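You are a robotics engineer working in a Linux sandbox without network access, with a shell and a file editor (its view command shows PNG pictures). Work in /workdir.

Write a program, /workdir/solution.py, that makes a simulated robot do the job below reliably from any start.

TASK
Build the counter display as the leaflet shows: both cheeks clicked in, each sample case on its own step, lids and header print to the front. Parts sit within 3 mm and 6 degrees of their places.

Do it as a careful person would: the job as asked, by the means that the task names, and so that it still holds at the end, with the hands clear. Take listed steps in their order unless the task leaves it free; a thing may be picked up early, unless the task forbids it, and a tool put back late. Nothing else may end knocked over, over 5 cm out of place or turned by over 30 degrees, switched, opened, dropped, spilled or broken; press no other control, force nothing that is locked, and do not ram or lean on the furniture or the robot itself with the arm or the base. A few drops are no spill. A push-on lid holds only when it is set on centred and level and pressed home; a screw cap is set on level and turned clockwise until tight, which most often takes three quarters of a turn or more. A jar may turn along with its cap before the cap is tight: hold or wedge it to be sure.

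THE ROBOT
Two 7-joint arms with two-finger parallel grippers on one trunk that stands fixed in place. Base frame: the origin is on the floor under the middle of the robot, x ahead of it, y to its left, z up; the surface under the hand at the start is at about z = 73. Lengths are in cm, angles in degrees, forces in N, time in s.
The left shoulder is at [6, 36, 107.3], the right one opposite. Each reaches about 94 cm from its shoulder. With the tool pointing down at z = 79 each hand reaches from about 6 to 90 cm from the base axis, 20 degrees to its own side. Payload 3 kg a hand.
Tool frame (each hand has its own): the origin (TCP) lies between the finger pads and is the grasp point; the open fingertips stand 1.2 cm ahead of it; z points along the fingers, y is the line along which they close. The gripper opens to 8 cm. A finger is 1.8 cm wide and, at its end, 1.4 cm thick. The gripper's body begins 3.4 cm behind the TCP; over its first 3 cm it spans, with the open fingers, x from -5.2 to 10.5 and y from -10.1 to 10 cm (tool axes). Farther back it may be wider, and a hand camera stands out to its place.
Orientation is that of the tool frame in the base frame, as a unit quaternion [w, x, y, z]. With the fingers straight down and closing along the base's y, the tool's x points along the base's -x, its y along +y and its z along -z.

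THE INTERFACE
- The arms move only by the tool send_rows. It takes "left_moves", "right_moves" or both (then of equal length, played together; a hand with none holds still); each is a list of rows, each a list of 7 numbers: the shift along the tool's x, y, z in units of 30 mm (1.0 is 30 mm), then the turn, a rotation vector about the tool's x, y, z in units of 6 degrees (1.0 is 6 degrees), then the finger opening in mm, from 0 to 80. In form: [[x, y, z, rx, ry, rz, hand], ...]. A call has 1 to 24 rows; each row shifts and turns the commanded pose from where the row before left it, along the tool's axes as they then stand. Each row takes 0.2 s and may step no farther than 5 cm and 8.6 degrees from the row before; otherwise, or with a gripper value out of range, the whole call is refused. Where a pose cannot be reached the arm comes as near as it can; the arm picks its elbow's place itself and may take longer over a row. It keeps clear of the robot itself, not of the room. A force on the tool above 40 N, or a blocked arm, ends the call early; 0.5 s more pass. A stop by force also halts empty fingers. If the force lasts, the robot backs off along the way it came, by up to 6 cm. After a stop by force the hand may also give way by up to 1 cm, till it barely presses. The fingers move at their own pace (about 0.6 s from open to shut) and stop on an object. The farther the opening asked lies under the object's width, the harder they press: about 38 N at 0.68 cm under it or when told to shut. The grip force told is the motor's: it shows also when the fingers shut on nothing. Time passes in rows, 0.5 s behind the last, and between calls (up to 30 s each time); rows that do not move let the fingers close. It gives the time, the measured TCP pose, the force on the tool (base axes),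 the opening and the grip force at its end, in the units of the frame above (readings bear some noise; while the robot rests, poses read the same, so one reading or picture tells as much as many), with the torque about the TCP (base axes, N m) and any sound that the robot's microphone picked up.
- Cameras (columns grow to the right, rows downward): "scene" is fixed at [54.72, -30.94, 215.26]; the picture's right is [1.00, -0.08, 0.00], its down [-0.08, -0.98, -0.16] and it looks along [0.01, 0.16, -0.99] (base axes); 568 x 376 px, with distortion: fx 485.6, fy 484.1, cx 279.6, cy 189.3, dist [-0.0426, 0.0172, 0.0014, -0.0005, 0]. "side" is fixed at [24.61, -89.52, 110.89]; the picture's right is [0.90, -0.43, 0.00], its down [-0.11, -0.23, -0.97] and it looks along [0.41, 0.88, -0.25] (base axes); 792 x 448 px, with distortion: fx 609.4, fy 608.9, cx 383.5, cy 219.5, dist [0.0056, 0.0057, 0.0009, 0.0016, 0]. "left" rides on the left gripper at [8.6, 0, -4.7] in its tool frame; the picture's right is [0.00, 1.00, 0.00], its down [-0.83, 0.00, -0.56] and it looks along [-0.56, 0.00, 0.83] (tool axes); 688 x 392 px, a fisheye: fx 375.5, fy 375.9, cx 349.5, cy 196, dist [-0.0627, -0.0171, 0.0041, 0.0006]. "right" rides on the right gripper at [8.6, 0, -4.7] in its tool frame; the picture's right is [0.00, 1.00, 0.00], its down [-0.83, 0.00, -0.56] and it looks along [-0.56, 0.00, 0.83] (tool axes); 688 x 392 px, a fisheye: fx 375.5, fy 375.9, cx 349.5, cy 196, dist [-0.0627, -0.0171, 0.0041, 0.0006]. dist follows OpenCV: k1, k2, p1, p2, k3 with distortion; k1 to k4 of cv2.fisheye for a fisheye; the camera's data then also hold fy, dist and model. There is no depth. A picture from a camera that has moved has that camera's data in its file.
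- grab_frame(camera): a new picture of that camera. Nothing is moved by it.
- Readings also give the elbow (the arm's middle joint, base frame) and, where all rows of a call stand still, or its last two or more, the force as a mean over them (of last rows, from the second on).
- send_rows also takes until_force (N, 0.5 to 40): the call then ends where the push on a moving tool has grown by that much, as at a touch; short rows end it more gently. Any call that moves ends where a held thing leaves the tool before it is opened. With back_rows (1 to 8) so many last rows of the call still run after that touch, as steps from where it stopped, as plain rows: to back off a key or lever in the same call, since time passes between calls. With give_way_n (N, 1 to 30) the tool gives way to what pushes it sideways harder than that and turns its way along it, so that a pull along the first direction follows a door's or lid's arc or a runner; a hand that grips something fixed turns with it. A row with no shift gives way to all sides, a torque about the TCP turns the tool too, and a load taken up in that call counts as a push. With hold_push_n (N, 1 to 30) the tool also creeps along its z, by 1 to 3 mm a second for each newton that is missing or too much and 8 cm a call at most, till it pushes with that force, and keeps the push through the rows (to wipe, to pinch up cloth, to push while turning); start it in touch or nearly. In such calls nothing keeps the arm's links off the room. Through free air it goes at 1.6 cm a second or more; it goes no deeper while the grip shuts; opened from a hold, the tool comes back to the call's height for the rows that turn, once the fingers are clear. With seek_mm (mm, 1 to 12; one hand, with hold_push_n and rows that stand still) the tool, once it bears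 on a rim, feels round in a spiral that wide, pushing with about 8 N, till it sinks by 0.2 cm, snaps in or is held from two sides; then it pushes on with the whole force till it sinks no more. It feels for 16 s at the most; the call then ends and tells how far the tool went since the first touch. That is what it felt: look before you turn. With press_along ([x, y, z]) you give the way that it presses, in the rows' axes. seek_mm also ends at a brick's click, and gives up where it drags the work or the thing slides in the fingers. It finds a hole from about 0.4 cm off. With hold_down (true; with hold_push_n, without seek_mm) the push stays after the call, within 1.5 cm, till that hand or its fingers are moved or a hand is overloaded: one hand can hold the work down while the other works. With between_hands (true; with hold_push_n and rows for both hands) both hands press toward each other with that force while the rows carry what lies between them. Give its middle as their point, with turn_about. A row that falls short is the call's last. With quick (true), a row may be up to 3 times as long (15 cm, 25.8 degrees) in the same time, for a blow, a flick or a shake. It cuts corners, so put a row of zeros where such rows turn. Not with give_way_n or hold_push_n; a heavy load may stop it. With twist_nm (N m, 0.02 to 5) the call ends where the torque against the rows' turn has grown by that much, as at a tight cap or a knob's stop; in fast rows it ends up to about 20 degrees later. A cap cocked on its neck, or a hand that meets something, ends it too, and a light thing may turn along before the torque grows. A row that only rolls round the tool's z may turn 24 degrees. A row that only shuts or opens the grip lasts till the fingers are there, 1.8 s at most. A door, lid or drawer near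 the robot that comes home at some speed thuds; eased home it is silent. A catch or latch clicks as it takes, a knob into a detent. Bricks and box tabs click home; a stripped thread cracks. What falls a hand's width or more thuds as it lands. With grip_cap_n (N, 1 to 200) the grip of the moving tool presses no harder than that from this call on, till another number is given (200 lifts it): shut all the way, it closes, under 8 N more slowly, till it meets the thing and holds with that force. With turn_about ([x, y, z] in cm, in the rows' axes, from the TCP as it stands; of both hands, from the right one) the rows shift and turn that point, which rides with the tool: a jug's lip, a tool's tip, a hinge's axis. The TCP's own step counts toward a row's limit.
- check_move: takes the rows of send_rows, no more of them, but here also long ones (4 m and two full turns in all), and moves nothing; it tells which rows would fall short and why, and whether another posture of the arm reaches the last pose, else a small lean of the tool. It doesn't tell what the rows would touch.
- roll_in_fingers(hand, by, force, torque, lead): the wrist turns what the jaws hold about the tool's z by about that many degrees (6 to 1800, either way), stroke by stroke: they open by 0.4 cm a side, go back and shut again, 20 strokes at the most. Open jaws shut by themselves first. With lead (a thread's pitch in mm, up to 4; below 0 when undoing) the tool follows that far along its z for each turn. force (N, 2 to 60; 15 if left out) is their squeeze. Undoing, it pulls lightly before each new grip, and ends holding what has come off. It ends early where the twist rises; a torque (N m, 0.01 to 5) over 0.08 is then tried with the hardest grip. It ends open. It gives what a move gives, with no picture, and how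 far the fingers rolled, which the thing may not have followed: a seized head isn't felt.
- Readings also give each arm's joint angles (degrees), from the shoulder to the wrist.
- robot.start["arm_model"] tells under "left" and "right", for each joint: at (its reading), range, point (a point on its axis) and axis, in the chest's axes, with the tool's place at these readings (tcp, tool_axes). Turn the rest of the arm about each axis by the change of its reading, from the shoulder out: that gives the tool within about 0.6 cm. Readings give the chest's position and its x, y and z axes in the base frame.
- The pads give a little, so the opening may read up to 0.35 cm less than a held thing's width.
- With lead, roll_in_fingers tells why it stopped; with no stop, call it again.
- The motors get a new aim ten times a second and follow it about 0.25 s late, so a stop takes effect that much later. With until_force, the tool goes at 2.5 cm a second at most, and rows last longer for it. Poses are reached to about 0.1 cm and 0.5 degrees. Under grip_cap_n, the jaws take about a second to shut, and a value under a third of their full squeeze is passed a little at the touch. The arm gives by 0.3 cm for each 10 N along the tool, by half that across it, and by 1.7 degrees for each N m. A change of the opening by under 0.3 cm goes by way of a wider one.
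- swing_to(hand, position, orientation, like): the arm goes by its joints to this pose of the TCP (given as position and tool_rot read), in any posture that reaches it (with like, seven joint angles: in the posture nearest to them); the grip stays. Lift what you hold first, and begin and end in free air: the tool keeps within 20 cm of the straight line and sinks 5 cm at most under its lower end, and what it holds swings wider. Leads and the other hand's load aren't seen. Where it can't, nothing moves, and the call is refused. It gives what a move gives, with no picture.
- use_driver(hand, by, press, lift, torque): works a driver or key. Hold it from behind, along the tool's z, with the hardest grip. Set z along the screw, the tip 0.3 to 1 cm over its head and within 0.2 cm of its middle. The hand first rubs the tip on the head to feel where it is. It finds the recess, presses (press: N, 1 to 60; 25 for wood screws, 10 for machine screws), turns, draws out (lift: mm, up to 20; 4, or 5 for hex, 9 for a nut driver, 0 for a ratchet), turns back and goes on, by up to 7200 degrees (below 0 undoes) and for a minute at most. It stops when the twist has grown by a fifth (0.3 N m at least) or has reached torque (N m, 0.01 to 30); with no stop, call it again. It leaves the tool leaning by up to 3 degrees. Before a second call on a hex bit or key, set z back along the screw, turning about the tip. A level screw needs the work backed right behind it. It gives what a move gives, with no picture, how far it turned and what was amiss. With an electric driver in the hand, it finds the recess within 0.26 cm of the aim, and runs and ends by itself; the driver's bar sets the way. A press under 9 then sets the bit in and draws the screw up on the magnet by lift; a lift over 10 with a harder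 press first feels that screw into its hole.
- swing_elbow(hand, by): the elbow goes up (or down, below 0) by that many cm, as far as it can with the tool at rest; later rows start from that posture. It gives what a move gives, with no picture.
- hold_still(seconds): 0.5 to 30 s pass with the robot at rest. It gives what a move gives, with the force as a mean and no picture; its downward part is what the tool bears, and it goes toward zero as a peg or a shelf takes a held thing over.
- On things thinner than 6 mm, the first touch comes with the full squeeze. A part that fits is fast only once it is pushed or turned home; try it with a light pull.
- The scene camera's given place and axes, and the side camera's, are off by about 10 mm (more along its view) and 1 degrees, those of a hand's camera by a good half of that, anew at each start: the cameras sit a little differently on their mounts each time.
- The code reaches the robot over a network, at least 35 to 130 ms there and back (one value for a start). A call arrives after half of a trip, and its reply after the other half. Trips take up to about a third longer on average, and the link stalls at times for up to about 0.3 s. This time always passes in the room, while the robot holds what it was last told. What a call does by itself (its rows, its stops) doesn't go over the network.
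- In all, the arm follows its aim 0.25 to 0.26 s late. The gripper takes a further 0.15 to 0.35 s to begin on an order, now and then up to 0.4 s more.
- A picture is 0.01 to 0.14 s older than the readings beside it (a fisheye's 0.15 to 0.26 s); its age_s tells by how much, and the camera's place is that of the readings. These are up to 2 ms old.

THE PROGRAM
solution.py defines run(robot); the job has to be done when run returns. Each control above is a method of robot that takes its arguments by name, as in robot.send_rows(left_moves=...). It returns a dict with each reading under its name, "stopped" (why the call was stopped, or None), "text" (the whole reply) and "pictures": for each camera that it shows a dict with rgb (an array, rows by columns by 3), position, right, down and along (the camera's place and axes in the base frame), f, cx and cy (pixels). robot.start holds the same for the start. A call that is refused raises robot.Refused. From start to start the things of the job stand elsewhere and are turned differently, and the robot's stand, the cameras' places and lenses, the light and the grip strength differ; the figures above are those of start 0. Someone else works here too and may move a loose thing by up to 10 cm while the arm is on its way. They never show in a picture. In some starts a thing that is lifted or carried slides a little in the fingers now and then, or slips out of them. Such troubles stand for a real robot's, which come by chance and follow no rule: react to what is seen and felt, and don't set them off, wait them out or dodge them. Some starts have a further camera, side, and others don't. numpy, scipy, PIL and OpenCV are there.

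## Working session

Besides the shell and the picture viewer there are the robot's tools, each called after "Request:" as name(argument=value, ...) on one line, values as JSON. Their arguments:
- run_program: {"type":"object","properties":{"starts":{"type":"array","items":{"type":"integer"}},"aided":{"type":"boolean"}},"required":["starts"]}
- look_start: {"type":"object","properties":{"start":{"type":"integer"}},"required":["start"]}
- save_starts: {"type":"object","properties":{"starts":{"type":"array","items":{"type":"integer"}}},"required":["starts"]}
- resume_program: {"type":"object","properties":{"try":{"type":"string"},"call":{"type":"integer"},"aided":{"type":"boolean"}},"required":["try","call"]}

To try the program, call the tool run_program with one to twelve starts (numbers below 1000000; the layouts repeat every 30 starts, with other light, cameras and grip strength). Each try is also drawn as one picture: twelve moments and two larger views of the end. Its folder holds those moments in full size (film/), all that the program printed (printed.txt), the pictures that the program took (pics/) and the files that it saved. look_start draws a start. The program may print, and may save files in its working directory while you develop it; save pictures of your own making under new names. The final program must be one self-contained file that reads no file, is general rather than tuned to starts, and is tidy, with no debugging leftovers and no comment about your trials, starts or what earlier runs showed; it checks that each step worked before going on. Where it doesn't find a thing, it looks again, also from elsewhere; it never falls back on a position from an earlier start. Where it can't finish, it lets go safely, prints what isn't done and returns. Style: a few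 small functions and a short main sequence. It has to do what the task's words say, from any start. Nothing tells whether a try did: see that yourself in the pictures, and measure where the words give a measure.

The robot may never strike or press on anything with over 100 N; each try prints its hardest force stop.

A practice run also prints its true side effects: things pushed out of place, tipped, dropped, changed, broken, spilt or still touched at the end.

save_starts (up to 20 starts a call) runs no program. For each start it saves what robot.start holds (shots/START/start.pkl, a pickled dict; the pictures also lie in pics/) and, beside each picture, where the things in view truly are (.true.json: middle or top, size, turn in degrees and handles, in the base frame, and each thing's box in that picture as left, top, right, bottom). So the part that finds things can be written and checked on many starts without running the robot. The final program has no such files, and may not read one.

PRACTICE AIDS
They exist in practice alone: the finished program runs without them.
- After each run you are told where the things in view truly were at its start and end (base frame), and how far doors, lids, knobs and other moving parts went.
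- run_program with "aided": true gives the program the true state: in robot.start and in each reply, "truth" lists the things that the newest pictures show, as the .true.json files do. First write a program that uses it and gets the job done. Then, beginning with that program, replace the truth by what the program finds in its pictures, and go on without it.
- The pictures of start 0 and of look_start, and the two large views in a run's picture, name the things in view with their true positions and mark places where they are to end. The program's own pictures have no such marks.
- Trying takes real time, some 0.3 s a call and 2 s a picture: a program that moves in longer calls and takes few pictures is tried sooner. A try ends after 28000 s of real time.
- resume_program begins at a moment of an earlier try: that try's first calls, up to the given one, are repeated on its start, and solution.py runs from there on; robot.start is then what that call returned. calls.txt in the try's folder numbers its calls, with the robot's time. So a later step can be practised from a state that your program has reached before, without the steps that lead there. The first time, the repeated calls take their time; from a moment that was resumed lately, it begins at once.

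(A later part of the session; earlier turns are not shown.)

```bash
cd /workdir; cat src/a_geometry.py src/b_vision.py src/c_find.py
```

```text
"""Builds the counter display: two cheeks, five lips, five sample cases, the header card.

Lengths are in cm, angles in degrees, poses are 4x4 matrices.  Every part has its origin in the
middle of its bottom face, z up and x through its thickness; the foot's x points to the back of the
display.  Parts are found by fitting their outlines to the pictures of the hand cameras.  One hand
carries a part, and the other hand's camera checks how it lies in the fingers before it goes in.
"""
import collections
import contextlib
import functools
import itertools
import math

import cv2
import numpy as np
from numpy.linalg import inv, norm
from scipy.optimize import least_squares
from scipy.spatial.transform import Rotation


BOARD = 74.2               # height of the kit board on the table
PARK = (45, 42, 110)       # where the left hand is out of the way; the right one opposite


class Trouble(Exception):
    """A step did not work."""


class OutOfReach(Trouble):
    """An arm fell short of a pose."""


# ---------------------------------------------------------------- poses

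def pose(xyz=(0, 0, 0), rot=(0, 0, 0)):
    T = np.eye(4)
    T[:3, :3] = Rotation.from_rotvec(rot, degrees=True).as_matrix()
    T[:3, 3] = xyz
    return T


def six(T):
    """Shift and rotation vector of a pose."""
    return np.r_[T[:3, 3], Rotation.from_matrix(T[:3, :3]).as_rotvec(degrees=True)]


def apply(T, points):
    return np.asarray(points) @ T[:3, :3].T + T[:3, 3]


def up(T, height):
    return pose((0, 0, height)) @ T


def turn(yaw):
    return pose(rot=(0, 0, yaw))


def heading(T):
    return math.degrees(math.atan2(-T[0, 1], T[1, 1]))


def upright(T):
    return pose(T[:3, 3], (0, 0, heading(T)))


def tool(xyz, yaw=0, lean=0):
    """A hand pointing down, its camera facing yaw, its wrist leaning to the camera's side."""
    return pose(xyz, (0, 0, yaw)) @ pose(rot=(0, 180 - lean, 0))


def steps(A, B, length, angle=7.5):
    """Poses from A (left out) to B; the heading turns without passing 180 degrees."""
    yaw = heading(B) - heading(A)
    rest = six(inv(A) @ turn(-yaw) @ B)[3:]
    shift = B[:3, 3] - A[:3, 3]
    count = max(1, math.ceil(norm(shift) / length), math.ceil((abs(yaw) + norm(rest)) / angle))
    return [pose(A[:3, 3] + shift * s, (0, 0, yaw * s)) @ pose(-A[:3, 3]) @ A @ pose(rot=rest * s)
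            for s in np.arange(1, count + 1) / count]


# ---------------------------------------------------------------- shapes

def prism(profile, x0, x1):
    """Bounding planes of a convex, counter-clockwise (y, z) profile drawn out along x."""
    a = np.array(profile, float)
    side = np.roll(a, -1, 0) - a
    ny, nz = (np.c_[side[:, 1], -side[:, 0]] / norm(side, axis=1)[:, None]).T
    return np.vstack([np.c_[0 * ny, ny, nz, ny * a[:, 0] + nz * a[:, 1]],
                      [1, 0, 0, max(x0, x1)], [-1, 0, 0, -min(x0, x1)]])


def rims(profile, x0, x1):
    """The edges of such a prism."""
    edges = []
    for a, b in zip(profile, profile[1:] + profile[:1]):
        edges += [((x0, *a), (x1, *a))] + [((x, *a), (x, *b)) for x in (x0, x1)]
    return edges


def rectangle(y0, y1, z0, z1):
    return [(min(y0, y1), z0), (max(y0, y1), z0), (max(y0, y1), z1), (min(y0, y1), z1)]


def box(x0, x1, *rest):
    return prism(rectangle(*rest), x0, x1)


class Shape:
    """Convex solids, and points with directions along the edges that show in pictures."""

    def __init__(self, solids, edges, gap=0.4, creased=False):
        self.solids, self.creased = np.array(solids), creased
        points, ways = [], []
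        for a, b in np.array(edges, float):
            length = norm(b - a)
            marks = np.linspace(0.3, length - 0.3, int((length - 0.6) / gap) + 2) if length > 0.9 else [length / 2]
            points += [a + (b - a) * m / length for m in marks]
            ways += [(b - a) / length] * len(marks)
        self.points, self.ways = np.array(points), np.array(ways)
        low, high = np.min(edges, (0, 1)), np.max(edges, (0, 1))
        self.middle, self.size = (low + high) / 2, high - low

    def showing(self, eye):
        """Which edge points stand out, seen from the eye: the silhouette, or all that face the eye."""
        shown = ~hidden(eye, self.points, self.solids)
        return shown if self.creased else shown & ~hidden(2 * self.points - eye, self.points, self.solids)


def boxes(*sizes, gap=0.4):
    edges = [edge for size in sizes for edge in rims(rectangle(*size[2:]), *size[:2])]
    return Shape([box(*size) for size in sizes], edges, gap)


def cheek_shape(side):
    """A cheek, its y toward the front of the display; the lips' rails are on its inner face."""
    rails = [box(-side * 0.4, -side * 0.8, y - 0.5, y + 0.5, 6.3 - y / 2, 9.3 - y / 2) for y in range(10, -10, -4)]
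    rails.append(box(-side * 0.4, -side * 0.8, -10.5, -9.5, 9.3, 14.8))
    profile = [(-10.63, 0), (10.63, 0), (10.63, 5.57), (-10.63, 15.8)]
    return Shape([prism(profile, -0.4, 0.4), *rails], rims(profile, -0.4, 0.4), creased=True)


def case_shape():
    """A case without its low, bevelled lid, whose frame would be taken for the bottom edge."""
    profile = rectangle(-6.17, 6.17, 0, 7.93)
    return Shape([prism(profile, -0.95, 1.2)], [(a, b) for a, b in rims(profile, -0.95, 1.2) if a[2] or b[2]])


def foot_shape():
    xs, zs = (-10.6, -6.6, -2.6, 1.4, 5.4, 10.6), (1.8, 3.8, 5.8, 7.8, 9.8)
    solids = [box(-11.6, 11.6, -8.8, 8.8, 0, 0.6)] + [box(x, 10.6, -6.55, 6.55, 0, z) for x, z in zip(xs, zs)]
    edges = [((x, -6.55, z), (x, 6.55, z)) for i, z in enumerate(zs) for x in xs[i:i + 2]][1:]
    for s in (1, -1):
        solids += [box(-11.6, 11.6, s * 7.65, s * 8.8, 0, 1.8), box(s * 10.78, s * 11.6, -8.8, 8.8, 0, 1.8)]
        edges += [((s * 11.58, -8.8, 1.8), (s * 11.58, 8.8, 1.8)), ((-11.6, s * 8.8, 1.8), (11.6, s * 8.8, 1.8)),
                  ((-10.78, s * 7.65, 1.8), (10.78, s * 7.65, 1.8))]
        edges += [((xs[i], s * 6.55, z), (xs[i + 1], s * 6.55, z)) for i, z in enumerate(zs)]
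        edges += [((x, s * 6.55, z - 2), (x, s * 6.55, z)) for x, z in zip(xs[1:], zs[1:])]
    return Shape(solids, edges, creased=True)


@functools.lru_cache(None)
def hand_shape(width):
    """Body, rear block, camera, wrist and fingers in the tool frame."""
    fingers = [size for w, s in ((width / 2, 1), (-width / 2, -1))
               for size in ((-0.9, 0.9, w, w + s * 1.45, -1.1, 1.2), (-1.1, 1.1, w, w + s * 2.6, -3.4, -1.1))]
    return boxes((-2.1, 2.1, -10.2, 10.2, -10.8, -3.4), (-5.2, -2.1, -1.7, 1.7, -8, -4.4),
                 (2.1, 10.8, -1.5, 1.5, -8, -4.9), (-4.4, 4.4, -4.4, 4.4, -26, -10.8), *fingers, gap=1.2)


FOOT = foot_shape()
LIP = boxes((-0.15, 0.15, -6.55, 6.55, 0, 3.8))
CASE = case_shape()
HEADER = boxes((-0.15, 0.15, -6.55, 6.55, 0, 15.2))


class Part:
    """A thing with a pose of its own, or one given relative to the hand or part that holds it."""

    def __init__(self, name, shape, local=np.eye(4), place=None):
        self.name, self.shape, self.local, self.kind = name, shape, local, name.split()[-1]
        self.place, self.origin = place, None          # where it belongs on the foot; where it last stood
        self.base, self.camera, self.clicked = None, None, False

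    @property
    def pose(self):
        return self.local if self.base is None else self.base.pose @ self.local

    def put(self, T, base=None):
        self.base, self.local = base, T if base is None else inv(base.pose) @ T

    def flip(self, axis):
        """Half a turn about the part's own x, y or z, which leaves a box where it is."""
        middle = np.array((0, 0, self.shape.size[2] / 2))
        return pose(middle, 180 * np.eye(3)[axis]) @ pose(-middle)


def hidden(eye, points, solids):
    """Which points lie behind one of the solids, seen from the eye."""
    way = eye - points
    start = points + way * (0.06 / norm(way, axis=1))[:, None]
    room = solids[:, :, 3:] - 0.002 - solids[:, :, :3] @ start.T
    rate = solids[:, :, :3] @ way.T
    t = room / np.where(abs(rate) < 1e-9, 1e-9, rate)
    return (np.where(rate <= -1e-9, t, 0).max(1).clip(0) < np.where(rate > -1e-9, t, 1).min(1).clip(None, 1)).any(0)


def outside(points, solids):
    """About how far each point lies outside the solids; below 0 inside."""
    return (solids[:, :, :3] @ points.T - solids[:, :, 3:]).max(1).min(0)


def clearance(shape, T, parts):
    """About how near a shape at that pose comes to the parts."""
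    nearest = 5.0
    for part in parts:
        M, other = inv(part.pose) @ T, part.shape
        if norm(apply(M, shape.middle) - other.middle) < (norm(shape.size) + norm(other.size)) / 2 + nearest:
            nearest = min(nearest, outside(apply(M, shape.points), other.solids).min(),
                          outside(apply(inv(M), other.points), shape.solids).min())
    return nearest


# ---------------------------------------------------------------- pictures

MOUNT = pose((8.6, 0, -4.7), (0, -34.2, 0)) @ pose(rot=(0, 0, 90))     # hand camera in the tool frame


class Camera:
    """How a hand camera really sits, relative to the place that it reports."""

    def __init__(self):
        self.local = np.eye(4)


class View:
    """A picture of a hand camera."""

    def __init__(self, picture, camera, width):
        self.lens, self.camera = picture, camera
        self.rgb = picture["rgb"].astype(np.float32)
        axes = np.array([picture["right"], picture["down"], picture["along"]]).T
        self.reported = pose(picture["position"], Rotation.from_matrix(axes).as_rotvec(degrees=True))
        self.tool = self.reported @ inv(MOUNT)
        self.fingers = np.array([box(-x, x, s * (width / 2 - 0.15), s * (width / 2 + y), z0, z1) for s in (1, -1)
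                                 for x, y, z0, z1 in ((1.2, 1.7, -1.3, 1.5), (1.4, 2.9, -5, -0.5))])

    @property
    def pose(self):
        return self.reported @ self.camera.local

    def pixels(self, points):
        """Pixel places of points given in the camera's frame."""
        lens, k = self.lens, self.lens["dist"]
        r = np.hypot(points[..., 0], points[..., 1]) + 1e-9
        a = np.minimum(np.arctan2(r, points[..., 2]), 1.5)
        a2 = a * a
        scale = a * (1 + a2 * (k[0] + a2 * (k[1] + a2 * (k[2] + a2 * k[3])))) / r
        return np.stack([lens["f"] * points[..., 0] * scale + lens["cx"],
                         lens["fy"] * points[..., 1] * scale + lens["cy"]], -1)

    def project(self, points):
        return self.pixels(apply(inv(self.pose), points))

    def shows(self, uv):
        height, width = self.rgb.shape[:2]
        u, v = uv[..., 0], uv[..., 1]
        return ((u > 5) & (u < width - 6) & (v > 5) & (v < height - 6)
                & (np.hypot(u - self.lens["cx"], v - self.lens["cy"]) < 0.92 * self.lens["f"]))

    def sees(self, points, parts):
        """Which of these points are in the picture and not behind the fingers or the parts."""
        seen = self.shows(self.project(points))
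        for T, solids in [(self.tool, self.fingers)] + [(p.pose, p.shape.solids) for p in parts if p.camera is not self.camera]:
            back = inv(T)
            seen[seen] = ~hidden(apply(back, self.pose[:3, 3]), apply(back, points[seen]), solids)
        return seen

    def edges(self, part, parts):
        """The visible edge points of a part, and points a little way along the edges, in its own frame."""
        shape, T = part.shape, part.pose
        seen = self.sees(apply(T, shape.points), parts) & shape.showing(apply(inv(T), self.pose[:3, 3]))
        return np.array([shape.points[seen], shape.points[seen] + 0.02 * shape.ways[seen]])


def pieces(parts, part):
    """A part and what it bears."""
    return [part] + [other for other in parts if other.base is part]


def outlines(views, parts, chosen):
    """For each view and chosen part that it shows: own edge points, their pixels, normals in the picture."""
    for view, part in itertools.product(views, chosen):
        points = view.edges(part, parts)
        uv, farther = view.project(apply(part.pose, points))
        length = norm(farther - uv, axis=1)
        keep = length > 0.04
        if keep.any():
            yield view, part, points[0, keep], uv[keep], (farther - uv)[keep, ::-1] * (-1, 1) / length[keep, None]


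def sample(image, uv):
    grid = uv.reshape(len(uv), -1, 2).astype(np.float32)
    values = cv2.remap(image, grid[..., 0], grid[..., 1], cv2.INTER_CUBIC, borderMode=cv2.BORDER_REPLICATE)
    return values.reshape(uv.shape[:-1] + image.shape[2:])


def edge_profiles(view, uv, normals, reach):
    """Edge strength across each outline point, and the offsets at which it is taken."""
    across = np.arange(-reach - 1.5, reach + 1.6, 0.5)
    along = normals[:, ::-1] * (1, -1)
    grid = (uv[:, None, None] + across[:, None, None] * normals[:, None, None]
            + np.arange(-3, 4)[:, None] * along[:, None, None])
    colour = sample(view.rgb, grid).mean(2)
    return norm(colour[:, 4:] - colour[:, :-4], axis=2) / 12 ** 0.5, across[2:-2]


def nearest_edges(view, uv, normals, reach):
    """For each outline point the offset of the likeliest edge, and a weight (0 for none)."""
    strength, offsets = edge_profiles(view, uv, normals, reach)
    a, b, c, offsets = strength[:, :-2], strength[:, 1:-1], strength[:, 2:], offsets[1:-1]
    score = np.where((b >= a) & (b > c) & (b > 1.5), np.minimum(b, 12) ** 0.5 * np.exp(-(offsets / reach) ** 2), 0)
    best = np.arange(len(uv)), score.argmax(1)
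    a, b, c = a[best], b[best], c[best]
    found = score[best] > 0
    return (found * (offsets[best[1]] + 0.25 * (a - c) / np.minimum(a - 2 * b + c, -1e-6)),
            found * np.minimum(b / 6, 1))


def match_edges(views, parts, free, reach):
    """Pairs the outline points of the parts that depend on a free pose with edges in the views."""
    matches = []
    for view, part, points, uv, normals in outlines(views, parts, [p for p in parts if p in free or p.base in free]):
        offsets, weights = nearest_edges(view, uv, normals, reach)
        matches.append((view, part, points, uv + offsets[:, None] * normals, normals, weights))
    return matches


def fit(views, parts, free, reaches=(6, 4, 2.5, 2)):
    """Moves the free parts and cameras, each with six sigmas of its own, onto the pictures' edges."""
    columns = {thing: slice(6 * i, 6 * i + 6) for i, thing in enumerate(free)}
    first = {thing: thing.local for thing in free}
    prior = np.concatenate([np.array(sigmas, float) for sigmas in free.values()]) ** -2.0
    change = np.zeros(len(prior))

    def slopes(points, gradient):
        return np.c_[gradient, np.radians(np.cross(points, gradient))]

    for reach in reaches:
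        matches = match_edges(views, parts, free, reach)
        for _ in range(4):
            normal, pull = np.diag(prior), prior * change
            for view, part, points, targets, normals, weights in matches:
                M = inv(view.pose) @ part.pose
                seen = apply(M, points)
                across = ((view.pixels(seen + np.eye(4, 3)[:, None] * 1e-3) - targets) * normals).sum(2)
                miss, gradient = across[3], (across[:3] - across[3]).T / 1e-3
                J = np.zeros((len(points), len(prior)))
                if view.camera in free:
                    J[:, columns[view.camera]] = -slopes(seen, gradient)
                if part in free:
                    J[:, columns[part]] = slopes(points, gradient @ M[:3, :3])
                if part.base in free:
                    J[:, columns[part.base]] = slopes(apply(part.local, points), gradient @ (M @ inv(part.local))[:3, :3])
                weighted = J.T * weights / (1 + (4 * miss / reach) ** 2) / 4
                normal += weighted @ J
                pull += weighted @ miss
            change -= np.linalg.solve(normal, pull)
            for thing, column in columns.items():
                thing.local = first[thing] @ pose(change[column][:3], change[column][3:])


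def support(views, parts, part):
    """The share of the visible outline of a part, and of what it bears, that lies on edges in the pictures."""
    hits = [np.zeros(10)]
    for view, _, _, uv, normals in outlines(views, parts, pieces(parts, part)):
        offsets, weights = nearest_edges(view, uv, normals, 2)
        hits.append((abs(offsets) < 1.3) * np.minimum(2 * weights, 1))
    return float(np.concatenate(hits).mean())


@functools.lru_cache(16)
def edge_maps(view, slack):
    """For eight directions, how clear an edge lies within slack pixels of each pixel."""
    smooth = cv2.GaussianBlur(np.sqrt(view.rgb + 5), (0, 0), 1)
    gx, gy = (cv2.Sobel(smooth, cv2.CV_32F, *d) / 8 for d in ((1, 0), (0, 1)))
    maps = []
    for angle in np.arange(8) * np.pi / 8:
        c, s = math.cos(angle), math.sin(angle)
        edge = (norm(gx * c + gy * s, axis=2) - 1.5 * norm(gx * s - gy * c, axis=2)).clip(0, 0.3) / 0.3
        edge = cv2.GaussianBlur(cv2.dilate(edge, np.ones((slack, slack))), (0, 0), 0.3 * slack + 0.5)
        maps.append(edge - 0.7 * cv2.blur(edge, (8 * slack + 9,) * 2))
    return np.array(maps)


def search(views, parts, part, spans, steps, slack):
    """Puts a part at that pose on a grid around its present one whose outline is best seen."""
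    axes = [np.arange(-(span // step), span // step + 1) * step if span else [0] for span, step in zip(spans, steps)]
    shifts = np.array(list(itertools.product(*axes[:3])), float)
    turns = [pose(part.shape.middle, rot) @ pose(-part.shape.middle) for rot in itertools.product(*axes[3:])]
    scores = np.zeros((len(turns), len(shifts)))
    for view in views:
        maps, M = edge_maps(view, slack), inv(view.pose) @ part.pose
        edges = np.hstack([apply(inv(part.pose) @ piece.pose, view.edges(piece, parts)) for piece in pieces(parts, part)])
        edges = edges[:, ::edges.shape[1] // 150 + 1]
        for score, T in zip(scores, turns):
            points, farther = apply(M @ T, edges)
            along = view.pixels(farther) - view.pixels(points)
            direction = np.rint(np.arctan2(along[:, 0], -along[:, 1]) * 8 / np.pi).astype(int) % 8
            uv = view.pixels((points + (shifts @ M[:3, :3].T)[:, None]).astype(np.float32))
            shown = view.shows(uv)
            u, v = np.moveaxis(np.rint(uv * shown[..., None]).astype(int), -1, 0)
            score += (maps[direction, v, u] * shown).sum(1)
    best_turn, best_shift = np.unravel_index(scores.argmax(), scores.shape)
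    part.local = part.local @ pose(shifts[best_shift]) @ turns[best_turn]


def sharpness(views, parts, part):
    """How strong the edges right under a part's outline are, from 0 to 1."""
    strengths = [edge_profiles(view, uv, normals, 0.5)[0].max(1)
                 for view, _, _, uv, normals in outlines(views, parts, pieces(parts, part))]
    return np.sqrt(np.concatenate([np.zeros(10), *strengths]).clip(0, 25) / 25).mean()


def track(views, parts, part, sigmas, spans, steps, slack=1):
    """Fits a part where it is believed to be, unless a search finds a better pose.  Returns the support."""
    believed = part.local
    fit(views, parts, {part: sigmas}, (4, 3, 2))
    near, to_beat = part.local, sharpness(views, parts, part) + 0.015
    part.local = believed
    search(views, parts, part, spans, steps, slack)
    fit(views, parts, {part: sigmas}, (3, 2, 2))
    if sharpness(views, parts, part) < to_beat:
        part.local = near
    return support(views, parts, part)


# ---------------------------------------------------------------- telling parts by colour and print

HUES = {"red": (355, 14), "yellow": (48, 14), "green": (135, 32), "blue": (220, 20)}
CELL = 0.2


def likeness(rgb, colour, width):
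    """How much each pixel of a plan view looks like a face of that colour and width."""
    if colour == "white":
        grey = rgb.mean(2) + 5
        ridge = grey / cv2.morphologyEx(grey, cv2.MORPH_OPEN, np.ones((int(width / CELL) + 4,) * 2)) - 1
        return cv2.GaussianBlur(ridge / 0.3, (0, 0), 0.7).clip(0, 1)
    matt = cv2.morphologyEx(rgb.clip(0, 255), cv2.MORPH_OPEN, np.ones((5, 5)))
    hue, saturation, value = cv2.split(cv2.cvtColor(matt, cv2.COLOR_RGB2HSV))
    if colour == "black":
        return ((70 - value) / 30).clip(0, 1) * ((30 - saturation * value) / 12).clip(0, 1)
    middle, spread = HUES[colour]
    return ((2 - abs((hue - middle + 180) % 360 - 180) / spread / 0.75).clip(0, 1)
            * ((saturation * value / (value + 10) - 0.3) / 0.2).clip(0, 1))


def find_tops(views, frame, side, colour, size, known):
    """Poses on one side of a frame at which the views agree on the top of a box of that colour, best first."""
    x, y = np.meshgrid(np.arange(-26, 14, CELL), side * 28 + np.arange(-24, 24, CELL), indexing="ij")
    points = apply(frame, np.stack([x, y, np.full_like(x, size[2])], -1))
    coarse = points[::4, ::4]
    carved, count = np.ones(x.shape, np.float32), np.zeros(x.shape)
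    for view in views:
        seen = view.sees(coarse.reshape(-1, 3), known).reshape(coarse.shape[:2])
        seen = cv2.resize(seen.astype(np.float32), x.shape[::-1]) > 0.9
        carved[seen] = np.minimum(carved, likeness(sample(view.rgb, view.project(points)), colour, size[0]))[seen]
        count += seen
    carved *= count >= 2
    marks = np.arange(-45, 46) * CELL
    yaws, scores = np.arange(-90, 90, 3), []
    for yaw in np.radians(yaws):
        beyond = np.maximum(abs(marks[:, None] * np.cos(yaw) + marks * np.sin(yaw)) - size[0] / 2,
                            abs(marks * np.cos(yaw) - marks[:, None] * np.sin(yaw)) - size[1] / 2)
        inner, ring = (0.5 - beyond / CELL).clip(0, 1), (beyond > 0.3) & (beyond < 0.9)
        scores.append(cv2.filter2D(carved, -1, inner / inner.sum() - ring / ring.sum()))
    best, yaw = np.max(scores, 0), yaws[np.argmax(scores, 0)]
    while best.max() > 0.3:
        at = np.unravel_index(best.argmax(), best.shape)
        T = pose((x[at], y[at], 0), (0, 0, yaw[at]))
        yield frame @ T
        near = abs(apply(inv(T), np.stack([x, y, 0 * x], -1)))
        best[(near[..., 0] < size[0] + 1.5) & (near[..., 1] < size[1])] = 0


def face_picture(view, part, parts, heights):
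    """The face of a part that is turned to the camera, spread flat: colours, what is seen, and where."""
    toward = np.sign(apply(inv(part.pose), view.pose[:3, 3])[0])
    across, z = np.meshgrid(np.arange(-5.2, 5.2, 0.05), np.arange(*heights, 0.05))
    points = apply(part.pose, np.stack([0 * z + toward * abs(part.shape.points[:, 0]).max(), toward * across, z], -1))
    seen = cv2.erode(view.sees(points.reshape(-1, 3), parts).reshape(z.shape).astype(np.uint8), np.ones((13, 13))) > 0
    return sample(view.rgb, view.project(points)), seen, across, z


def print_contrast(view, part, parts):
    """How much busier a face is where a lid or header has its lettering; None if too little is seen."""
    rgb, seen, across, z = face_picture(view, part, parts, (1.6, 6.3) if part.kind == "case" else (4, 14))
    grey = cv2.GaussianBlur(np.sqrt(rgb.clip(0).max(2) + 10), (0, 0), 1.2)
    detail = abs(grey - cv2.GaussianBlur(grey, (1, 0), 0, sigmaY=3))
    if part.kind == "case":
        lettered = [abs(across - column) < 0.45 for column in (-2.75, -0.6, 2.9)]
        blank = [abs(across - column) < 0.25 for column in (-4.2, 0.65, 4.2)]
    else:
        lettered, blank = [z > 9], [z < 6.5]
    levels = [[math.log(np.percentile(detail[zone & seen], 70) + 0.003) for zone in zones if (zone & seen).sum() > 250]
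              for zones in (lettered, blank)]
    return math.exp(np.mean(levels[0]) - np.mean(levels[1])) if all(levels) else None
```

```bash
cd /workdir; cat src/d_arms.py src/e_survey.py
```

```text
# ---------------------------------------------------------------- arms

class Arm(Part):
    """A hand: its measured pose, the pose that it is told to hold, its camera and its load."""

    def __init__(self, robot, name, side):
        super().__init__(name, None)
        self.robot, self.side, self.camera = robot, side, Camera()
        self.load, self.snaps = None, 0
        self.read(robot.start)
        self.aim, self.opening = self.pose, 8.0

    def read(self, reply):
        w, x, y, z = reply[f"{self.name}_tool_rot"]
        self.local = pose(reply[f"{self.name}_position"], Rotation.from_quat((x, y, z, w)).as_rotvec(degrees=True))
        self.width = reply[f"{self.name}_width"]
        self.shape = hand_shape(round(self.width, 1))
        self.reply = reply
        self.snaps += "snap" in reply["text"]

    def reaches(self, T, spare=0.5):
        """Whether the wrist is within the arm's length, and the hand's lean and turn within their range."""
        wrist = T[:3, 3] - 20.7 * T[:3, 2] - (6, 36 * self.side, 107.3)
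        along = wrist @ T[:3, 2]
        return (T[2, 2] < 0.1 and norm(wrist) > 28 and math.hypot(along, norm(wrist - along * T[:3, 2]) - 8.8) < 71.9 - spare
                and -125 < -self.side * heading(T) < 170)

    def send(self, poses, **options):
        """Plays the poses as rows.  Returns why the robot stopped early, or None."""
        for first in range(0, len(poses), 24):
            rows = []
            for T in poses[first:first + 24]:
                rows.append([*map(float, six(inv(self.aim) @ T) / (3, 3, 3, 6, 6, 6)), 10.0 * self.opening])
                self.aim = T
            self.read(self.robot.send_rows(**{f"{self.name}_moves": rows}, **options))
            stopped = self.reply["stopped"] or ("out of reach" if "out of reach" in self.reply["text"] else None)
            # Rows are relative, so an aim drawn toward the reading makes the next move take out the miss.
            miss = six(inv(self.aim) @ self.pose) * (1 if stopped else 0.6)
            self.aim = self.aim @ pose(miss[:3], miss[3:])
            self.check_load()
            if stopped:
                return stopped
        return None

    def check_load(self):
        if self.load and self.width < 0.4 * self.load.shape.size[0]:
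            part, self.load = self.load, None
            part.put(part.pose)
            raise Trouble(f"the {part.name} slipped out of the {self.name} hand")

    def go(self, goal, step=4.0):
        stopped = self.send(steps(self.aim, goal, step))
        if stopped == "out of reach" and norm(goal[:3, 3] - self.pose[:3, 3]) > 0.3:
            stopped = self.send(steps(self.aim, goal, step))
        if stopped == "out of reach" and norm(goal[:3, 3] - self.pose[:3, 3]) > 3:
            raise OutOfReach(f"the {self.name} hand does not reach far enough")
        if stopped and stopped != "out of reach":
            raise Trouble(f"the {self.name} hand was stopped: {stopped}")

    def settle(self, goal):
        """Comes down onto a pose in short moves, each of which takes out some of the last one's miss."""
        for height in (0.6, 0.3, 0):
            self.go(up(goal, height), 2.0)

    def feel(self, goal, force, step=0.3, angle=7.5):
        """Goes toward a pose until something pushes back with that force; tells whether it did."""
        stopped = self.send(steps(self.aim, goal, step, angle), until_force=force)
        if stopped and "as was asked" not in stopped:
            raise Trouble(f"the {self.name} hand was stopped: {stopped}")
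        return bool(stopped)

    def lower(self, depth, force, step=0.3):
        return self.feel(up(self.aim, -depth), force, step)

    def fingers(self, opening):
        self.opening = opening
        self.send([self.aim] * 4)

    def raise_elbow(self):
        """Brings up an elbow that has drifted sideways, toward the end of the shoulder's range."""
        if abs(self.reply[f"{self.name}_joint angles"][0]) > 50:
            self.read(self.robot.swing_elbow(hand=self.name, by=30))
            self.aim = self.pose

    def picture(self):
        self.read(self.robot.hold_still(seconds=0.5))
        self.check_load()
        return View(self.robot.grab_frame(camera=self.name)["pictures"][self.name], self.camera, self.width)


class Bench:
    """The two arms and all that is known to stand on the kit board."""

    def __init__(self, robot):
        self.arms = {side: Arm(robot, name, side) for name, side in (("left", 1), ("right", -1))}
        self.foot = Part("foot", FOOT, pose((62, 0, BOARD)))
        self.parts, self.board, self.rails = [self.foot], self.foot.pose, []

    def things(self):
        return self.parts + list(self.arms.values())

    def room(self, arm, T, sag=0.0):
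        """How near a hand at that pose comes to the parts and the board, with its load hanging that much low."""
        others, bodies = [part for part in self.parts if part is not arm.load], [(arm.shape, T)]
        if arm.load:
            bodies.append((arm.load.shape, up(T @ arm.load.local, -sag)))
        return min(min(clearance(shape, at, others), apply(at, shape.points)[:, 2].min() - BOARD - 1)
                   for shape, at in bodies)

    def route(self, arm, goal):
        """The corners of the lowest way to a pose that is clear, also if the load slides or a lip swings down."""
        if not arm.reaches(goal, -3):
            raise OutOfReach(f"the {arm.name} hand does not reach far enough")
        start, sags = arm.aim, (7.5, 2.2, 1, 0) if arm.load and arm.load.kind == "lip" else (2.2, 1, 0)
        for sag, rise in itertools.product(sags, np.arange(0, 36, 1.5)):
            level = min(start[2, 3], goal[2, 3]) + rise
            a, b = (up(T, max(0, level - T[2, 3])) for T in (start, goal))
            if (all(arm.reaches(T, 0) or np.allclose(T, end) for T, end in ((a, start), (b, goal)))
                    and all(self.room(arm, T, sag) > 1.2 for T in [a] + steps(a, b, 2, 10))):
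                return [T for T, last in ((a, start), (b, a), (goal, b)) if not np.allclose(T, last, atol=1e-3)]
        raise OutOfReach(f"no clear way for the {arm.name} hand")

    def travel(self, arm, goal):
        """Goes to a pose; the other hand is parked first if it is in the way."""
        if not arm.load:
            arm.raise_elbow()
        route, other = self.route(arm, goal), self.arms[-arm.side]
        passed = [T for a, b in zip([arm.aim] + route, route) for T in steps(a, b, 3, 15)]
        if other.aim[1, 3] * other.side < PARK[1] - 1 and any(clearance(arm.shape, T, [other]) < 4.5 for T in passed):
            self.park(other)
        for corner in route:
            arm.go(corner)

    def park(self, arm):
        for corner in self.route(arm, tool(np.multiply(PARK, (1, arm.side, 1)))):
            arm.go(corner)

    def camera_poses(self, arm, target, distance, yaw, lean, shy):
        """Free poses at which a hand's camera points at a point, the nearest to the wish first."""
        changes = itertools.product((0, 3, 6, 10), (0, 15, -15, 30), (0, 10, -10, 20, -20, 30, 40))
        for farther, outward, lower in sorted(changes, key=lambda c: 3 * c[0] + abs(c[1]) + abs(c[2])):
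            T = tool((0, 0, 0), yaw - arm.side * outward, lean + lower)
            T = pose(target - apply(T @ MOUNT, (0, 0, distance + farther))) @ T
            if (arm.reaches(T) and self.room(arm, T) > 2.5
                    and not (shy and clearance(arm.shape, T, [self.arms[-arm.side]]) < 4.9)):
                yield T

    def look(self, arm, frame, target, distance, yaw, lean, shy=False):
        """A picture of a point; the point and the yaw are given in a frame.  A shy hand keeps off the other."""
        arm.opening = 8.0
        for T in itertools.islice(self.camera_poses(arm, apply(frame, target), distance, heading(frame) + yaw, lean, shy), 5):
            with contextlib.suppress(OutOfReach):
                self.travel(arm, T)
                return arm.picture()
        raise OutOfReach(f"the {arm.name} hand finds no place to look from")


# ---------------------------------------------------------------- surveying the kit

MOUNT_PLAY = (0.6, 0.6, 0.6, 0.7, 0.7, 0.7)        # sigmas of shifts and turns, as fit takes them
FOOT_PLAY = (0.3, 0.3, 0.001, 0.001, 0.001, 1)
STANDING = (0.4, 0.4, 0.02, 0.01, 1, 2)
IN_FINGERS = (0.03, 0.25, 0.25, 2, 0.2, 0.2)
SEATED = (0.05, 0.05, 0.2, 1, 0.5, 0.5)
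ON_BOARD = (0.4, 0.4, 0.02, 0.01, 0.01, 2)
ANYHOW = (0.4, 0.4, 0.4, 4, 4, 4)
ON_STEP = (0.3, 0.3, 0.01, 0.01, 0.01, 1)
# Looks of the left hand, mirrored for the right one: point on the board, distance, yaw, lean.
FOOT_LOOKS = (((-3, 0, 4), 30, 30, 10), ((-3, 0, 4), 27, 0, -15), ((0, 0, 4), 30, -50, 28),
              ((-2, 0, 4), 27, -90, 0), ((-4, 6, 4), 28, -90, -20))
SIDE_LOOKS = (((-4, 28, 4), 30, -10, -10), ((-12, 28, 4), 27, -90, -20), ((4, 28, 4), 27, -90, -20))
INNER_LOOKS = (((-4, 16, 4), 30, 0, -10), ((-2, 14, 4), 30, -90, 10))
LETTERED = 1.5                                     # least print contrast of a lettered face


def tour(bench, arm, looks, aside):
    return [bench.look(arm, bench.board, (x, arm.side * y, z), distance + abs(aside) / 5, arm.side * (yaw + aside), lean)
            for (x, y, z), distance, yaw, lean in looks]


def keep_looking(survey, *arguments):
    """Runs a survey, and again from other places while it does not find its things."""
    for aside in (0, 20):
        try:
            return survey(*arguments, aside)
        except Trouble as trouble:
            print(trouble)
    return survey(*arguments, -20)


def calibrate(bench, arm, views):
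    """Finds how a hand's camera really sits, so that all its views agree on where the foot is."""
    foot, corners, sightings = bench.foot, np.array([(-10, 7, 2), (-10, -7, 2), (9, 7, 10), (9, -7, 10)]), []
    for view in views:
        ghost = Part("foot", FOOT, foot.pose)
        search([view], bench.parts[1:], ghost, (2.4, 2.4, 2.4, 0, 0, 0), (0.3, 0.3, 0.6, 1, 1, 1), 3)
        fit([view], [ghost] + bench.parts[1:], {ghost: (0.7, 0.7, 0.7, 1.5, 1.5, 2)}, (7, 5, 3, 2))
        sightings.append((view.reported, apply(inv(view.pose) @ ghost.pose, corners), support([view], [ghost], ghost) ** 2))

    def misses(x):
        mount, placed = pose(x[:3], x[3:6]), apply(foot.pose @ pose((*x[6:8], 0), (0, 0, x[8])), corners)
        return np.concatenate([weight * (apply(T @ mount, seen) - placed).ravel() / 0.15 for T, seen, weight in sightings]
                              + [x / (*MOUNT_PLAY, 2, 2, 3)])

    x = least_squares(misses, np.zeros(9), loss="soft_l1").x
    arm.camera.local, foot.local = pose(x[:3], x[3:6]), foot.pose @ pose((*x[6:8], 0), (0, 0, x[8]))
    fit(views, bench.parts, {arm.camera: MOUNT_PLAY, foot: FOOT_PLAY}, (4, 3, 2, 2))
    if support(views, bench.parts, foot) < 0.7:
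        raise Trouble("the foot was not found")


def survey_foot(bench, cheeks, aside):
    """Finds the foot and the cheeks beside it, and calibrates both cameras."""
    foot, views = bench.foot, []
    foot.local, bench.parts = pose((62, 0, BOARD)), [foot]
    for side, arm in bench.arms.items():
        arm.go(tool((48 + aside / 4, side * 22, 114), 0, -8))
    overview = [arm.picture() for arm in bench.arms.values()]
    search(overview, [], foot, (20, 20, 0, 0, 0, 24), (1, 1, 1, 1, 1, 4), 5)
    for cheek, side in zip(cheeks, bench.arms):
        cheek.put(foot.pose @ pose((0, side * 16, 0), (0, 0, 90)))
        search(overview, [foot], cheek, (5, 8, 0, 0, 0, 8), (0.5, 1, 1, 1, 1, 4), 5)
    bench.parts, bench.board = [foot] + cheeks, foot.pose
    for arm, first in zip(bench.arms.values(), overview):
        bench.park(bench.arms[-arm.side])
        own = tour(bench, arm, FOOT_LOOKS, aside / 2)
        calibrate(bench, arm, own + [first])
        views += own
    bench.park(bench.arms[-1])
    for cheek in cheeks:
        search(views, [foot], cheek, (1.2, 1.5, 0, 0, 0, 3), (0.15, 0.3, 1, 1, 1, 1), 3)
        fit(views, bench.parts, {cheek: STANDING}, (2.5, 2, 2))
    fit(views, bench.parts, {foot: FOOT_PLAY, **{arm.camera: MOUNT_PLAY for arm in bench.arms.values()}}, (2.5, 2, 2))
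    check_found(views, bench.parts, cheeks)
    bench.board = foot.pose
    return overview


def check_found(views, parts, sought, least=0.5):
    for part in sought:
        if support(views, parts, part) < least:
            raise Trouble(f"the {part.name} was not found")


def survey_plates(bench, lips, header, overview, aside):
    """Finds the lips and the header on the left of the board."""
    views, frame = tour(bench, bench.arms[1], SIDE_LOOKS, aside) + overview[:1], bench.board
    known = [part for part in bench.parts if part not in lips + [header]]
    header.put(frame @ pose((0, 28, 0)))
    search(views + overview[1:], known, header, (18, 10, 0, 0, 0, 12), (0.6, 0.6, 1, 1, 1, 6), 5)
    search(views, known, header, (0.8, 0.8, 0, 0, 2, 4), (0.1, 0.2, 1, 1, 1, 1), 3)
    bench.parts = known + [header]
    fit(views, bench.parts, {header: STANDING}, (2.5, 2, 2))
    check_found(views, bench.parts, [header])
    tops = tops_of(views, frame, 1, lips[0], bench.parts)[:len(lips)]
    if len(tops) < len(lips):
        raise Trouble("not all lips were found")
    for lip, T in zip(lips, sorted(tops, key=lambda T: -T[0, 3])):
        lip.put(T)
    bench.parts += lips
    for lip in lips:
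        fit(views, bench.parts, {lip: ON_BOARD}, (2.5, 2))
    check_found(views, bench.parts, lips)


def rails(board, plates):
    """The board's back rim, and the pairs of rails between which the plates stand on it."""
    found = [Part("rim", boxes((14.2, 15, -44, 44, 0, 2.4)), board)]
    for plate in plates:
        half, height = {"cheek": (6, 1.2), "lip": (4.25, 1.2), "header": (4.25, 2.2)}[plate.kind]
        slot = plate.shape.size[0] / 2 + 0.1
        pair = [(s * slot, s * (slot + 0.65), -half, half, 0, height) for s in (1, -1)]
        found.append(Part("holder", boxes(*pair), upright(plate.pose)))
    return found


def survey_cases(bench, cases, aside):
    locate(bench, tour(bench, bench.arms[-1], SIDE_LOOKS, aside), cases, -1)


def tops_of(views, frame, side, part, known, flat=False, lift=0.0):
    """Free poses at which a lip or case seems to stand or to lie flat, that high over the board; best first."""
    thick, long, high = np.add(part.shape.size, (0.25 * (part.kind == "case"), 0, 0))
    size, lie = ((high, long, thick), pose((high / 2, 0, thick / 2), (0, -90, 0))) if flat else ((thick, long, high), np.eye(4))
    tops = [T @ lie for T in itertools.islice(find_tops(views, up(frame, lift), side, part.name.split()[0], size, known), 8)]
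    return [T for T in tops if clearance(part.shape, T, [other for other in known if other.kind != part.kind]) > -0.1 - flat
            and all(norm(T[:3, 3] - other.pose[:3, 3]) > 1.5 + abs(lift) for other in known)
            and apply(inv(frame) @ T, part.shape.middle)[0] > -21]


def guesses(views, frame, side, part, known, fallen):
    """Rough poses of a part on one side of the board: standing on it, or else in other ways."""
    if part.kind in ("cheek", "header"):
        part.put(upright(part.pose))
        search(views, known, part, (10, 8, 1.2 * fallen, 0, 36 * fallen, 18), (0.6, 0.8, 1.2, 1, 6, 6), 5)
        return [part.pose]
    if not fallen:
        return tops_of(views, frame, side, part, known)[:4]
    return [part.pose] + [T for flat, lift in itertools.product((True, False), (0, 1.2))
                          for T in tops_of(views, frame, side, part, known, flat, lift)[:2]]


def refined(views, parts, part, T, tilted):
    """How well a part fits the views near a pose, and where; it may not lie inside another part or the board."""
    part.put(T)
    if tilted:
        search(views, parts, part, (2.8, 2, 1.2, 0, 36, 10), (0.4, 1, 0.4, 1, 6, 5), 5)
        search(views, parts, part, (0.4, 0.8, 0.4, 9, 4, 4), (0.2, 0.4, 0.2, 3, 2, 2), 3)
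    else:
        search(views, parts, part, (2, 1.5, 0, 0, 0, 14), (0.2, 0.3, 1, 1, 1, 2), 3)
    fit(views, parts, {part: ANYHOW if tilted else ON_BOARD}, (3, 2, 2))
    sunk = min(clearance(part.shape, part.pose, [other for other in parts if other is not part]),
               apply(part.pose, part.shape.points)[:, 2].min() - BOARD + 1.2 * (apply(part.pose, part.shape.middle)[2] < BOARD + 1))
    return support(views, parts, part) * (sunk > -0.35), part.pose


def locate(bench, views, sought, side):
    """Finds parts on one side of the board; one that does not stand on it is sought lying or leaning."""
    bench.parts = [part for part in bench.parts if part not in sought]
    for fallen, part in itertools.product((False, True), reversed(sought)):
        others = [other for other in bench.parts if other is not part]
        bench.parts = others + [part]
        found = [refined(views, bench.parts, part, upright(part.pose), False)]
        if not fallen or found[0][0] < 0.75:
            found += [refined(views, bench.parts, part, T, fallen) for T in guesses(views, bench.board, side, part, others, fallen)]
        part.put(max(found, key=lambda option: option[0])[1])
    check_found(views, bench.parts, sought, 0.6)


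def side_of(bench, part):
    return 1 if apply(inv(bench.board), part.pose[:3, 3])[1] > 0 else -1


def relocate(bench, part, aside):
    """Seeks a part on its side of the board, and with it the neighbours that are no longer where they were."""
    side = side_of(bench, part)
    views = tour(bench, bench.arms[side], SIDE_LOOKS + INNER_LOOKS, aside)
    loose = [other for other in bench.parts if other.place is not None and other.base is None and side_of(bench, other) == side]
    locate(bench, views, [other for other in loose if other is part or support(views, bench.parts, other) < 0.5], side)


def read_face(bench, part, aside):
    """Turns the pose of a case or the header so that its lettered face is its front."""
    if abs(heading(part.pose)) > 90:
        part.put(part.pose @ turn(180))
    height = part.shape.size[2]
    view = bench.look(bench.arms[side_of(bench, part)], part.pose, (-1.2, 0, 0.65 * height), 10 + height, aside, -abs(aside) / 2)
    if track([view], bench.parts, part, STANDING, (1, 1, 0, 0, 0, 6), (0.1, 0.1, 1, 1, 1, 1.5)) < 0.4:
        raise Trouble(f"the {part.name} is no longer where it was")
    contrast = print_contrast(view, part, bench.parts)
    if not contrast:
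        raise Trouble(f"the face of the {part.name} cannot be seen")
    part.put(part.pose @ turn(180 * (contrast < LETTERED)))


def track_foot(bench, views):
    if track(views, bench.things(), bench.foot, FOOT_PLAY, (1.5, 1.5, 0, 0, 0, 4), (0.15, 0.15, 1, 1, 1, 1), 3) < 0.55:
        raise Trouble("the foot is no longer where it was")


def find_foot(bench, aside):
    """Looks for the foot with the free hands, far around if it is not where it was."""
    views = [bench.look(arm, bench.foot.pose, (0, 0, 4), 34, side * 35 + aside, 10, shy=bool(bench.arms[-side].load))
             for side, arm in bench.arms.items() if not arm.load]
    try:
        track_foot(bench, views)
    except Trouble:
        search(views, bench.things(), bench.foot, (12, 12, 0, 0, 0, 24), (0.8, 0.8, 1, 1, 1, 4), 5)
        track_foot(bench, views)
```

```bash
cd /workdir; cat src/f_job.py
```

```text
# ---------------------------------------------------------------- moving a part

# gap: of the fingers around it; tips: heights of the fingertips on it, the deepest grip first; floor: how low
# over its place the fingertips may come; rim: how deep its place lies; push: how far past the end wall it
# feels; play: how far it then backs off (below 0 it keeps leaning on it); rub: the force that takes it down.
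Handling = collections.namedtuple("Handling", "gap tips floor rim push play rub")
HANDLING = {"cheek": Handling(3.0, (6.8, 7.8), 0, 1.2, 0.45, 0.12, 6),
            "lip": Handling(2.2, (1.6,), 0, 4.5, 0.15, -0.05, 10),
            "case": Handling(3.3, (4.5, 5.4, 6.35), 6.25, 5.8, 0.85, 0.35, 4),
            "header": Handling(3.0, (11.4, 12.1, 12.8), 0, 6.3, 0.15, -0.05, 10)}


def tip_height(grip):
    return grip[2, 3] - 1.2 * abs(grip[2, 2]) - 0.9 * abs(grip[2, 0])


def stance(part):
    """The pose that a hand goes by; a part that leans but little is drawn upright by the fingers."""
    return upright(part.pose) if abs(part.pose[2, 0]) < 0.1 else part.pose


def grips(bench, part):
    """Hands and their poses on the top edge of a part, the deepest and plainest first."""
    own, heights = side_of(bench, part), HANDLING[part.kind].tips
    if part.kind == "cheek":
        options = [(own, tool((0, 0.3, 0), -90, 15), tips) for tips in heights]
    else:
        options = itertools.product((own, -own), (1, -1), (0, 1.25, -1.25, 2.5, -2.5, 3.5, 5.4), range(0, 95, 5), heights)
        options = [(side, tool((0, side * facing * offset, 0), -90 * side * facing, lean), tips)
                   for side, facing, offset, lean, tips
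                   in sorted(options, key=lambda o: 6 * (o[0] != own) - 15 * o[1] + abs(o[2]) + o[3] / 6 + 4 * o[4])]
    return [(bench.arms[side], up(T, tips - tip_height(T))) for side, T, tips in options]


def leeway(bench, part, opening, T):
    """How near the open hand comes to the board and the other parts on its way down to a pose."""
    shape, others = hand_shape(opening), [other for other in bench.parts if other is not part]
    return min(apply(T, shape.points)[:, 2].min() - BOARD, *(clearance(shape, up(T, rise), others) for rise in (0, 2, 5)))


def choose_grip(bench, part, goal, rim, can_take):
    """A hand and grip with which a part can be taken and then let down at the goal."""
    way, options = HANDLING[part.kind], grips(bench, part)
    alone = [Part(part.name, part.shape)]
    for least, height in ((0.2, 3.5), (0.2, 2), (0, 1.5)):
        for arm, grip in options:
            top, end = up(goal @ grip, rim + height), up(goal @ grip, max(0, way.floor - tip_height(grip)))
            if (arm.reaches(top) and arm.reaches(end) and can_take(arm, grip, top[2, 3], least)
                    and clearance(hand_shape(way.gap), grip, alone) > 0.3 and leeway(bench, part, way.gap, end) > least):
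                return arm, grip
    raise Trouble(f"no hand can take the {part.name} to its place")


def take_hold(arm, part, grip):
    """Shuts the fingers on a part, which they square up with the hand."""
    arm.fingers(0)
    if not 0.5 * part.shape.size[0] < arm.width < part.shape.size[0] + 0.5:
        raise Trouble(f"the fingers missed the {part.name}")
    _, y, z, roll, _, _ = six(grip @ inv(arm.pose) @ part.pose)
    arm.load = part
    part.put(arm.pose @ inv(grip) @ pose((0, y, z), (roll, 0, 0)), arm)


def pick(bench, part, goal, rim):
    """Grips a part for a move to the goal; one that stands on the board is looked at once more from just above."""
    way = HANDLING[part.kind]

    def can_take(arm, grip, level, least):
        T = stance(part) @ grip
        return arm.reaches(T) and arm.reaches(up(T, level - T[2, 3])) and leeway(bench, part, way.gap, T) > least

    arm, grip = choose_grip(bench, part, goal, rim, can_take)
    above = way.tips[-1] + 3.5 - tip_height(grip)
    arm.opening = way.gap + next((more for more in (1, 0.5) if leeway(bench, part, way.gap + more, stance(part) @ grip) > 0.6), 0)
    bench.travel(arm, stance(part) @ up(grip, above))
    lean = 5 * (part.kind == "header")
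    if part.base is None and track([arm.picture()], bench.parts, part, (0.2, 0.1, 0.01, 0.01, 0.2 + lean / 5, 1),
                                   (0.6, 0, 0, 0, lean, 2), (0.05, 1, 1, 1, 0.5, 1)) < 0.42:
        raise Trouble(f"the {part.name} is no longer where it was")
    part.origin = stance(part)
    arm.go(part.origin @ up(grip, above - 0.5))
    if arm.feel(part.origin @ grip, 4, 0.5):
        raise Trouble(f"the fingers met something at the {part.name}")
    take_hold(arm, part, grip)


def let_go(arm, base=None):
    part, arm.load = arm.load, None
    part.put(part.pose, base)
    arm.fingers(min(8, max(HANDLING[part.kind].gap, arm.width + 0.7)))
    arm.go(up(arm.aim, 5.5), 2)


def side_view(bench, arm, part):
    """The free hand's picture of a part, slantwise from the front; both hands also find the foot anew."""
    cheek = part.kind == "cheek"
    frame = pose(apply(part.pose, (0, 4 * cheek, 3)), (0, 0, heading(bench.foot.pose)))
    view = bench.look(bench.arms[-arm.side], frame, (0, 0, 0), 28, arm.side * (40 + 20 * cheek), 28, shy=True)
    track_foot(bench, [view, arm.picture()])
    return view


def gauge(bench, arm):
    """Measures how the load lies in the fingers."""
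    view = side_view(bench, arm, arm.load)
    if track([view], bench.things(), arm.load, IN_FINGERS, (0, 1.5, 3.6, 9, 0, 0), (1, 0.1, 0.1, 1.5, 1, 1)) < 0.5:
        raise Trouble(f"the {arm.load.name} cannot be made out in the fingers")


def hover(bench, arm):
    """Carries the load over its place, a cheek a little beside the steps."""
    part = arm.load
    aside = 1.3 * np.sign(part.place[1, 3]) * (part.kind == "cheek")
    poses = [bench.foot.pose @ pose((0, aside, HANDLING[part.kind].rim + height)) @ part.place @ inv(part.local)
             for height in (3.5, 2.5, 1.5)]
    arm.go(up(arm.aim, 2), 0.7)
    bench.travel(arm, next((T for T in poses if arm.reaches(T)), poses[-1]))


def enter(arm, home):
    """Dips the load's near corner into the opening, feels for the end wall and levels it there."""
    part, way = arm.load, HANDLING[arm.load.kind]
    near, half = np.sign(apply(inv(part.local), MOUNT[:3, 3])[1]), part.shape.size[1] / 2
    tilt = math.degrees(0.6 / half)

    def hand(outward, height, tilt):
        corner = pose((0, near * (half + outward), way.rim + height), (-near * tilt, 0, 0))
        return home @ corner @ pose((0, -near * half, 0)) @ inv(part.local)

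    arm.settle(hand(-0.45, 0.7, tilt))
    if arm.feel(hand(-0.45, -0.6, tilt), 3):
        return False
    arm.feel(hand(way.push, -0.6, tilt), 3, 0.08)
    outward = near * apply(inv(home) @ part.pose, (0, near * half, 0))[1] - half
    arm.feel(hand(max(outward - way.play, -0.05), -0.6, 0), 5, angle=1)
    return apply(inv(home) @ part.pose, (0, -near * half, 0))[2] < way.rim - 0.3


def slot_in(bench, arm):
    """Lets a plate down into its slots, and presses a cheek until it snaps; tells whether that worked."""
    part, snaps = arm.load, arm.snaps
    home = bench.foot.pose @ part.place
    if not enter(arm, home):
        return False
    arm.lower(part.pose[2, 3] - home[2, 3] + 0.6, HANDLING[part.kind].rub)
    if part.kind != "cheek":
        return part.pose[2, 3] - home[2, 3] < 0.35
    for force in (18, 26):
        if arm.snaps == snaps and part.pose[2, 3] - home[2, 3] < 0.6:
            arm.lower(1.4, force, 0.15)
    part.clicked = arm.snaps > snaps
    return part.clicked


def set_down(bench, arm):
    """Lowers a case behind its lip and centres it from a cheek; tells whether it got there."""
    part, way = arm.load, HANDLING["case"]
    home, lowest = bench.foot.pose @ part.place, way.floor - tip_height(inv(part.local))

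    def hand(y, height, x=0.0):
        return home @ pose((x, y, height)) @ inv(part.local)

    def offset():
        return six(inv(home) @ part.pose)[:3]

    arm.settle(hand(0, min(offset()[2], way.rim + 1), -0.1))
    if arm.feel(hand(0, max(lowest, 0.4), -0.1), way.rub):
        return False
    if lowest > 0.4:            # the fingers may go no deeper: the case slides down, and they take it by its top
        arm.load, grip = None, up(inv(part.local), lowest)
        part.put(home)
        arm.fingers(way.gap)
        take_hold(arm, part, grip)
        arm.go(hand(0, 0.4))
    arm.feel(hand(arm.side * way.push, 0.4), 2.5, 0.08)
    middle = offset()[1] - arm.side * way.play
    for _ in range(8):
        arm.go(hand(middle, 0.15, 0.04))
        if norm(offset()[:2] - (0.04, middle)) < 0.08:
            break
    return True


def insert(bench, arm):
    """Takes the load to its place; a case is only gauged if it does not go in at once."""
    part = arm.load
    if part.kind == "case":
        if (abs(six(inv(bench.foot.pose @ part.place) @ part.pose)) < (1, 1, 1, 9, 9, 9)).all():
            arm.go(up(arm.aim, 0.35))
        else:
            hover(bench, arm)
            track_foot(bench, [arm.picture()])
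        if set_down(bench, arm):
            return
    for _ in range(3):
        hover(bench, arm)
        gauge(bench, arm)
        if (set_down if part.kind == "case" else slot_in)(bench, arm):
            return
    raise Trouble(f"the {part.name} does not go in")


def inspect(bench, arm, part):
    """Measures how a part that has been let go sits in its place, and which way a case faces."""
    part.put(bench.foot.pose @ part.place, bench.foot)
    if part.kind == "case":
        views = [arm.picture(), bench.look(arm, part.pose, (-1.2, 0, 5.2), 20, 0, 10)]
        track_foot(bench, views)
        seen = track(views, bench.things(), part, ON_STEP, (0.6, 0.5, 0, 0, 0, 4), (0.1, 0.1, 1, 1, 1, 1))
        if (print_contrast(views[1], part, bench.parts) or LETTERED) < LETTERED:
            part.local = part.local @ turn(180)
    else:
        seen = track([side_view(bench, arm, part)], bench.things(), part, SEATED, (0, 0, 2, 4, 0, 0), (1, 1, 0.1, 1, 1, 1))
    if seen < (0.4 if part.kind == "case" else 0.62):
        part.put(part.pose)
        raise Trouble(f"the {part.name} is not to be seen in its place")
    if part.kind != "case" and sits_right(bench, part):
        part.local = part.place


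def sits_right(bench, part):
    if part.base is not bench.foot:
        return False
    x, y, z, roll, _, yaw = abs(six(inv(part.place) @ part.local))
    if part.kind == "case":
        return math.hypot(x, y) < 0.3 and yaw < 4
    return part.clicked if part.kind == "cheek" else z < 0.3 and roll < 3


def slide_header(bench, header):
    """Slides the header along its holder, out of the hand's way to the lips; tells whether it stands there."""
    home = apply(inv(bench.board), header.pose[:3, 3])
    goal = pose(bench.board[:3, 1] * (20.5 - home[1])) @ upright(header.pose)
    if not isinstance(header.base, Arm):
        pick(bench, header, goal, 0)
    arm = header.base
    arm.go(up(arm.aim, 0.15))
    arm.go(up(goal, 0.15) @ inv(header.local), 1)
    arm.lower(0.6, 3)
    let_go(arm)
    return True
```

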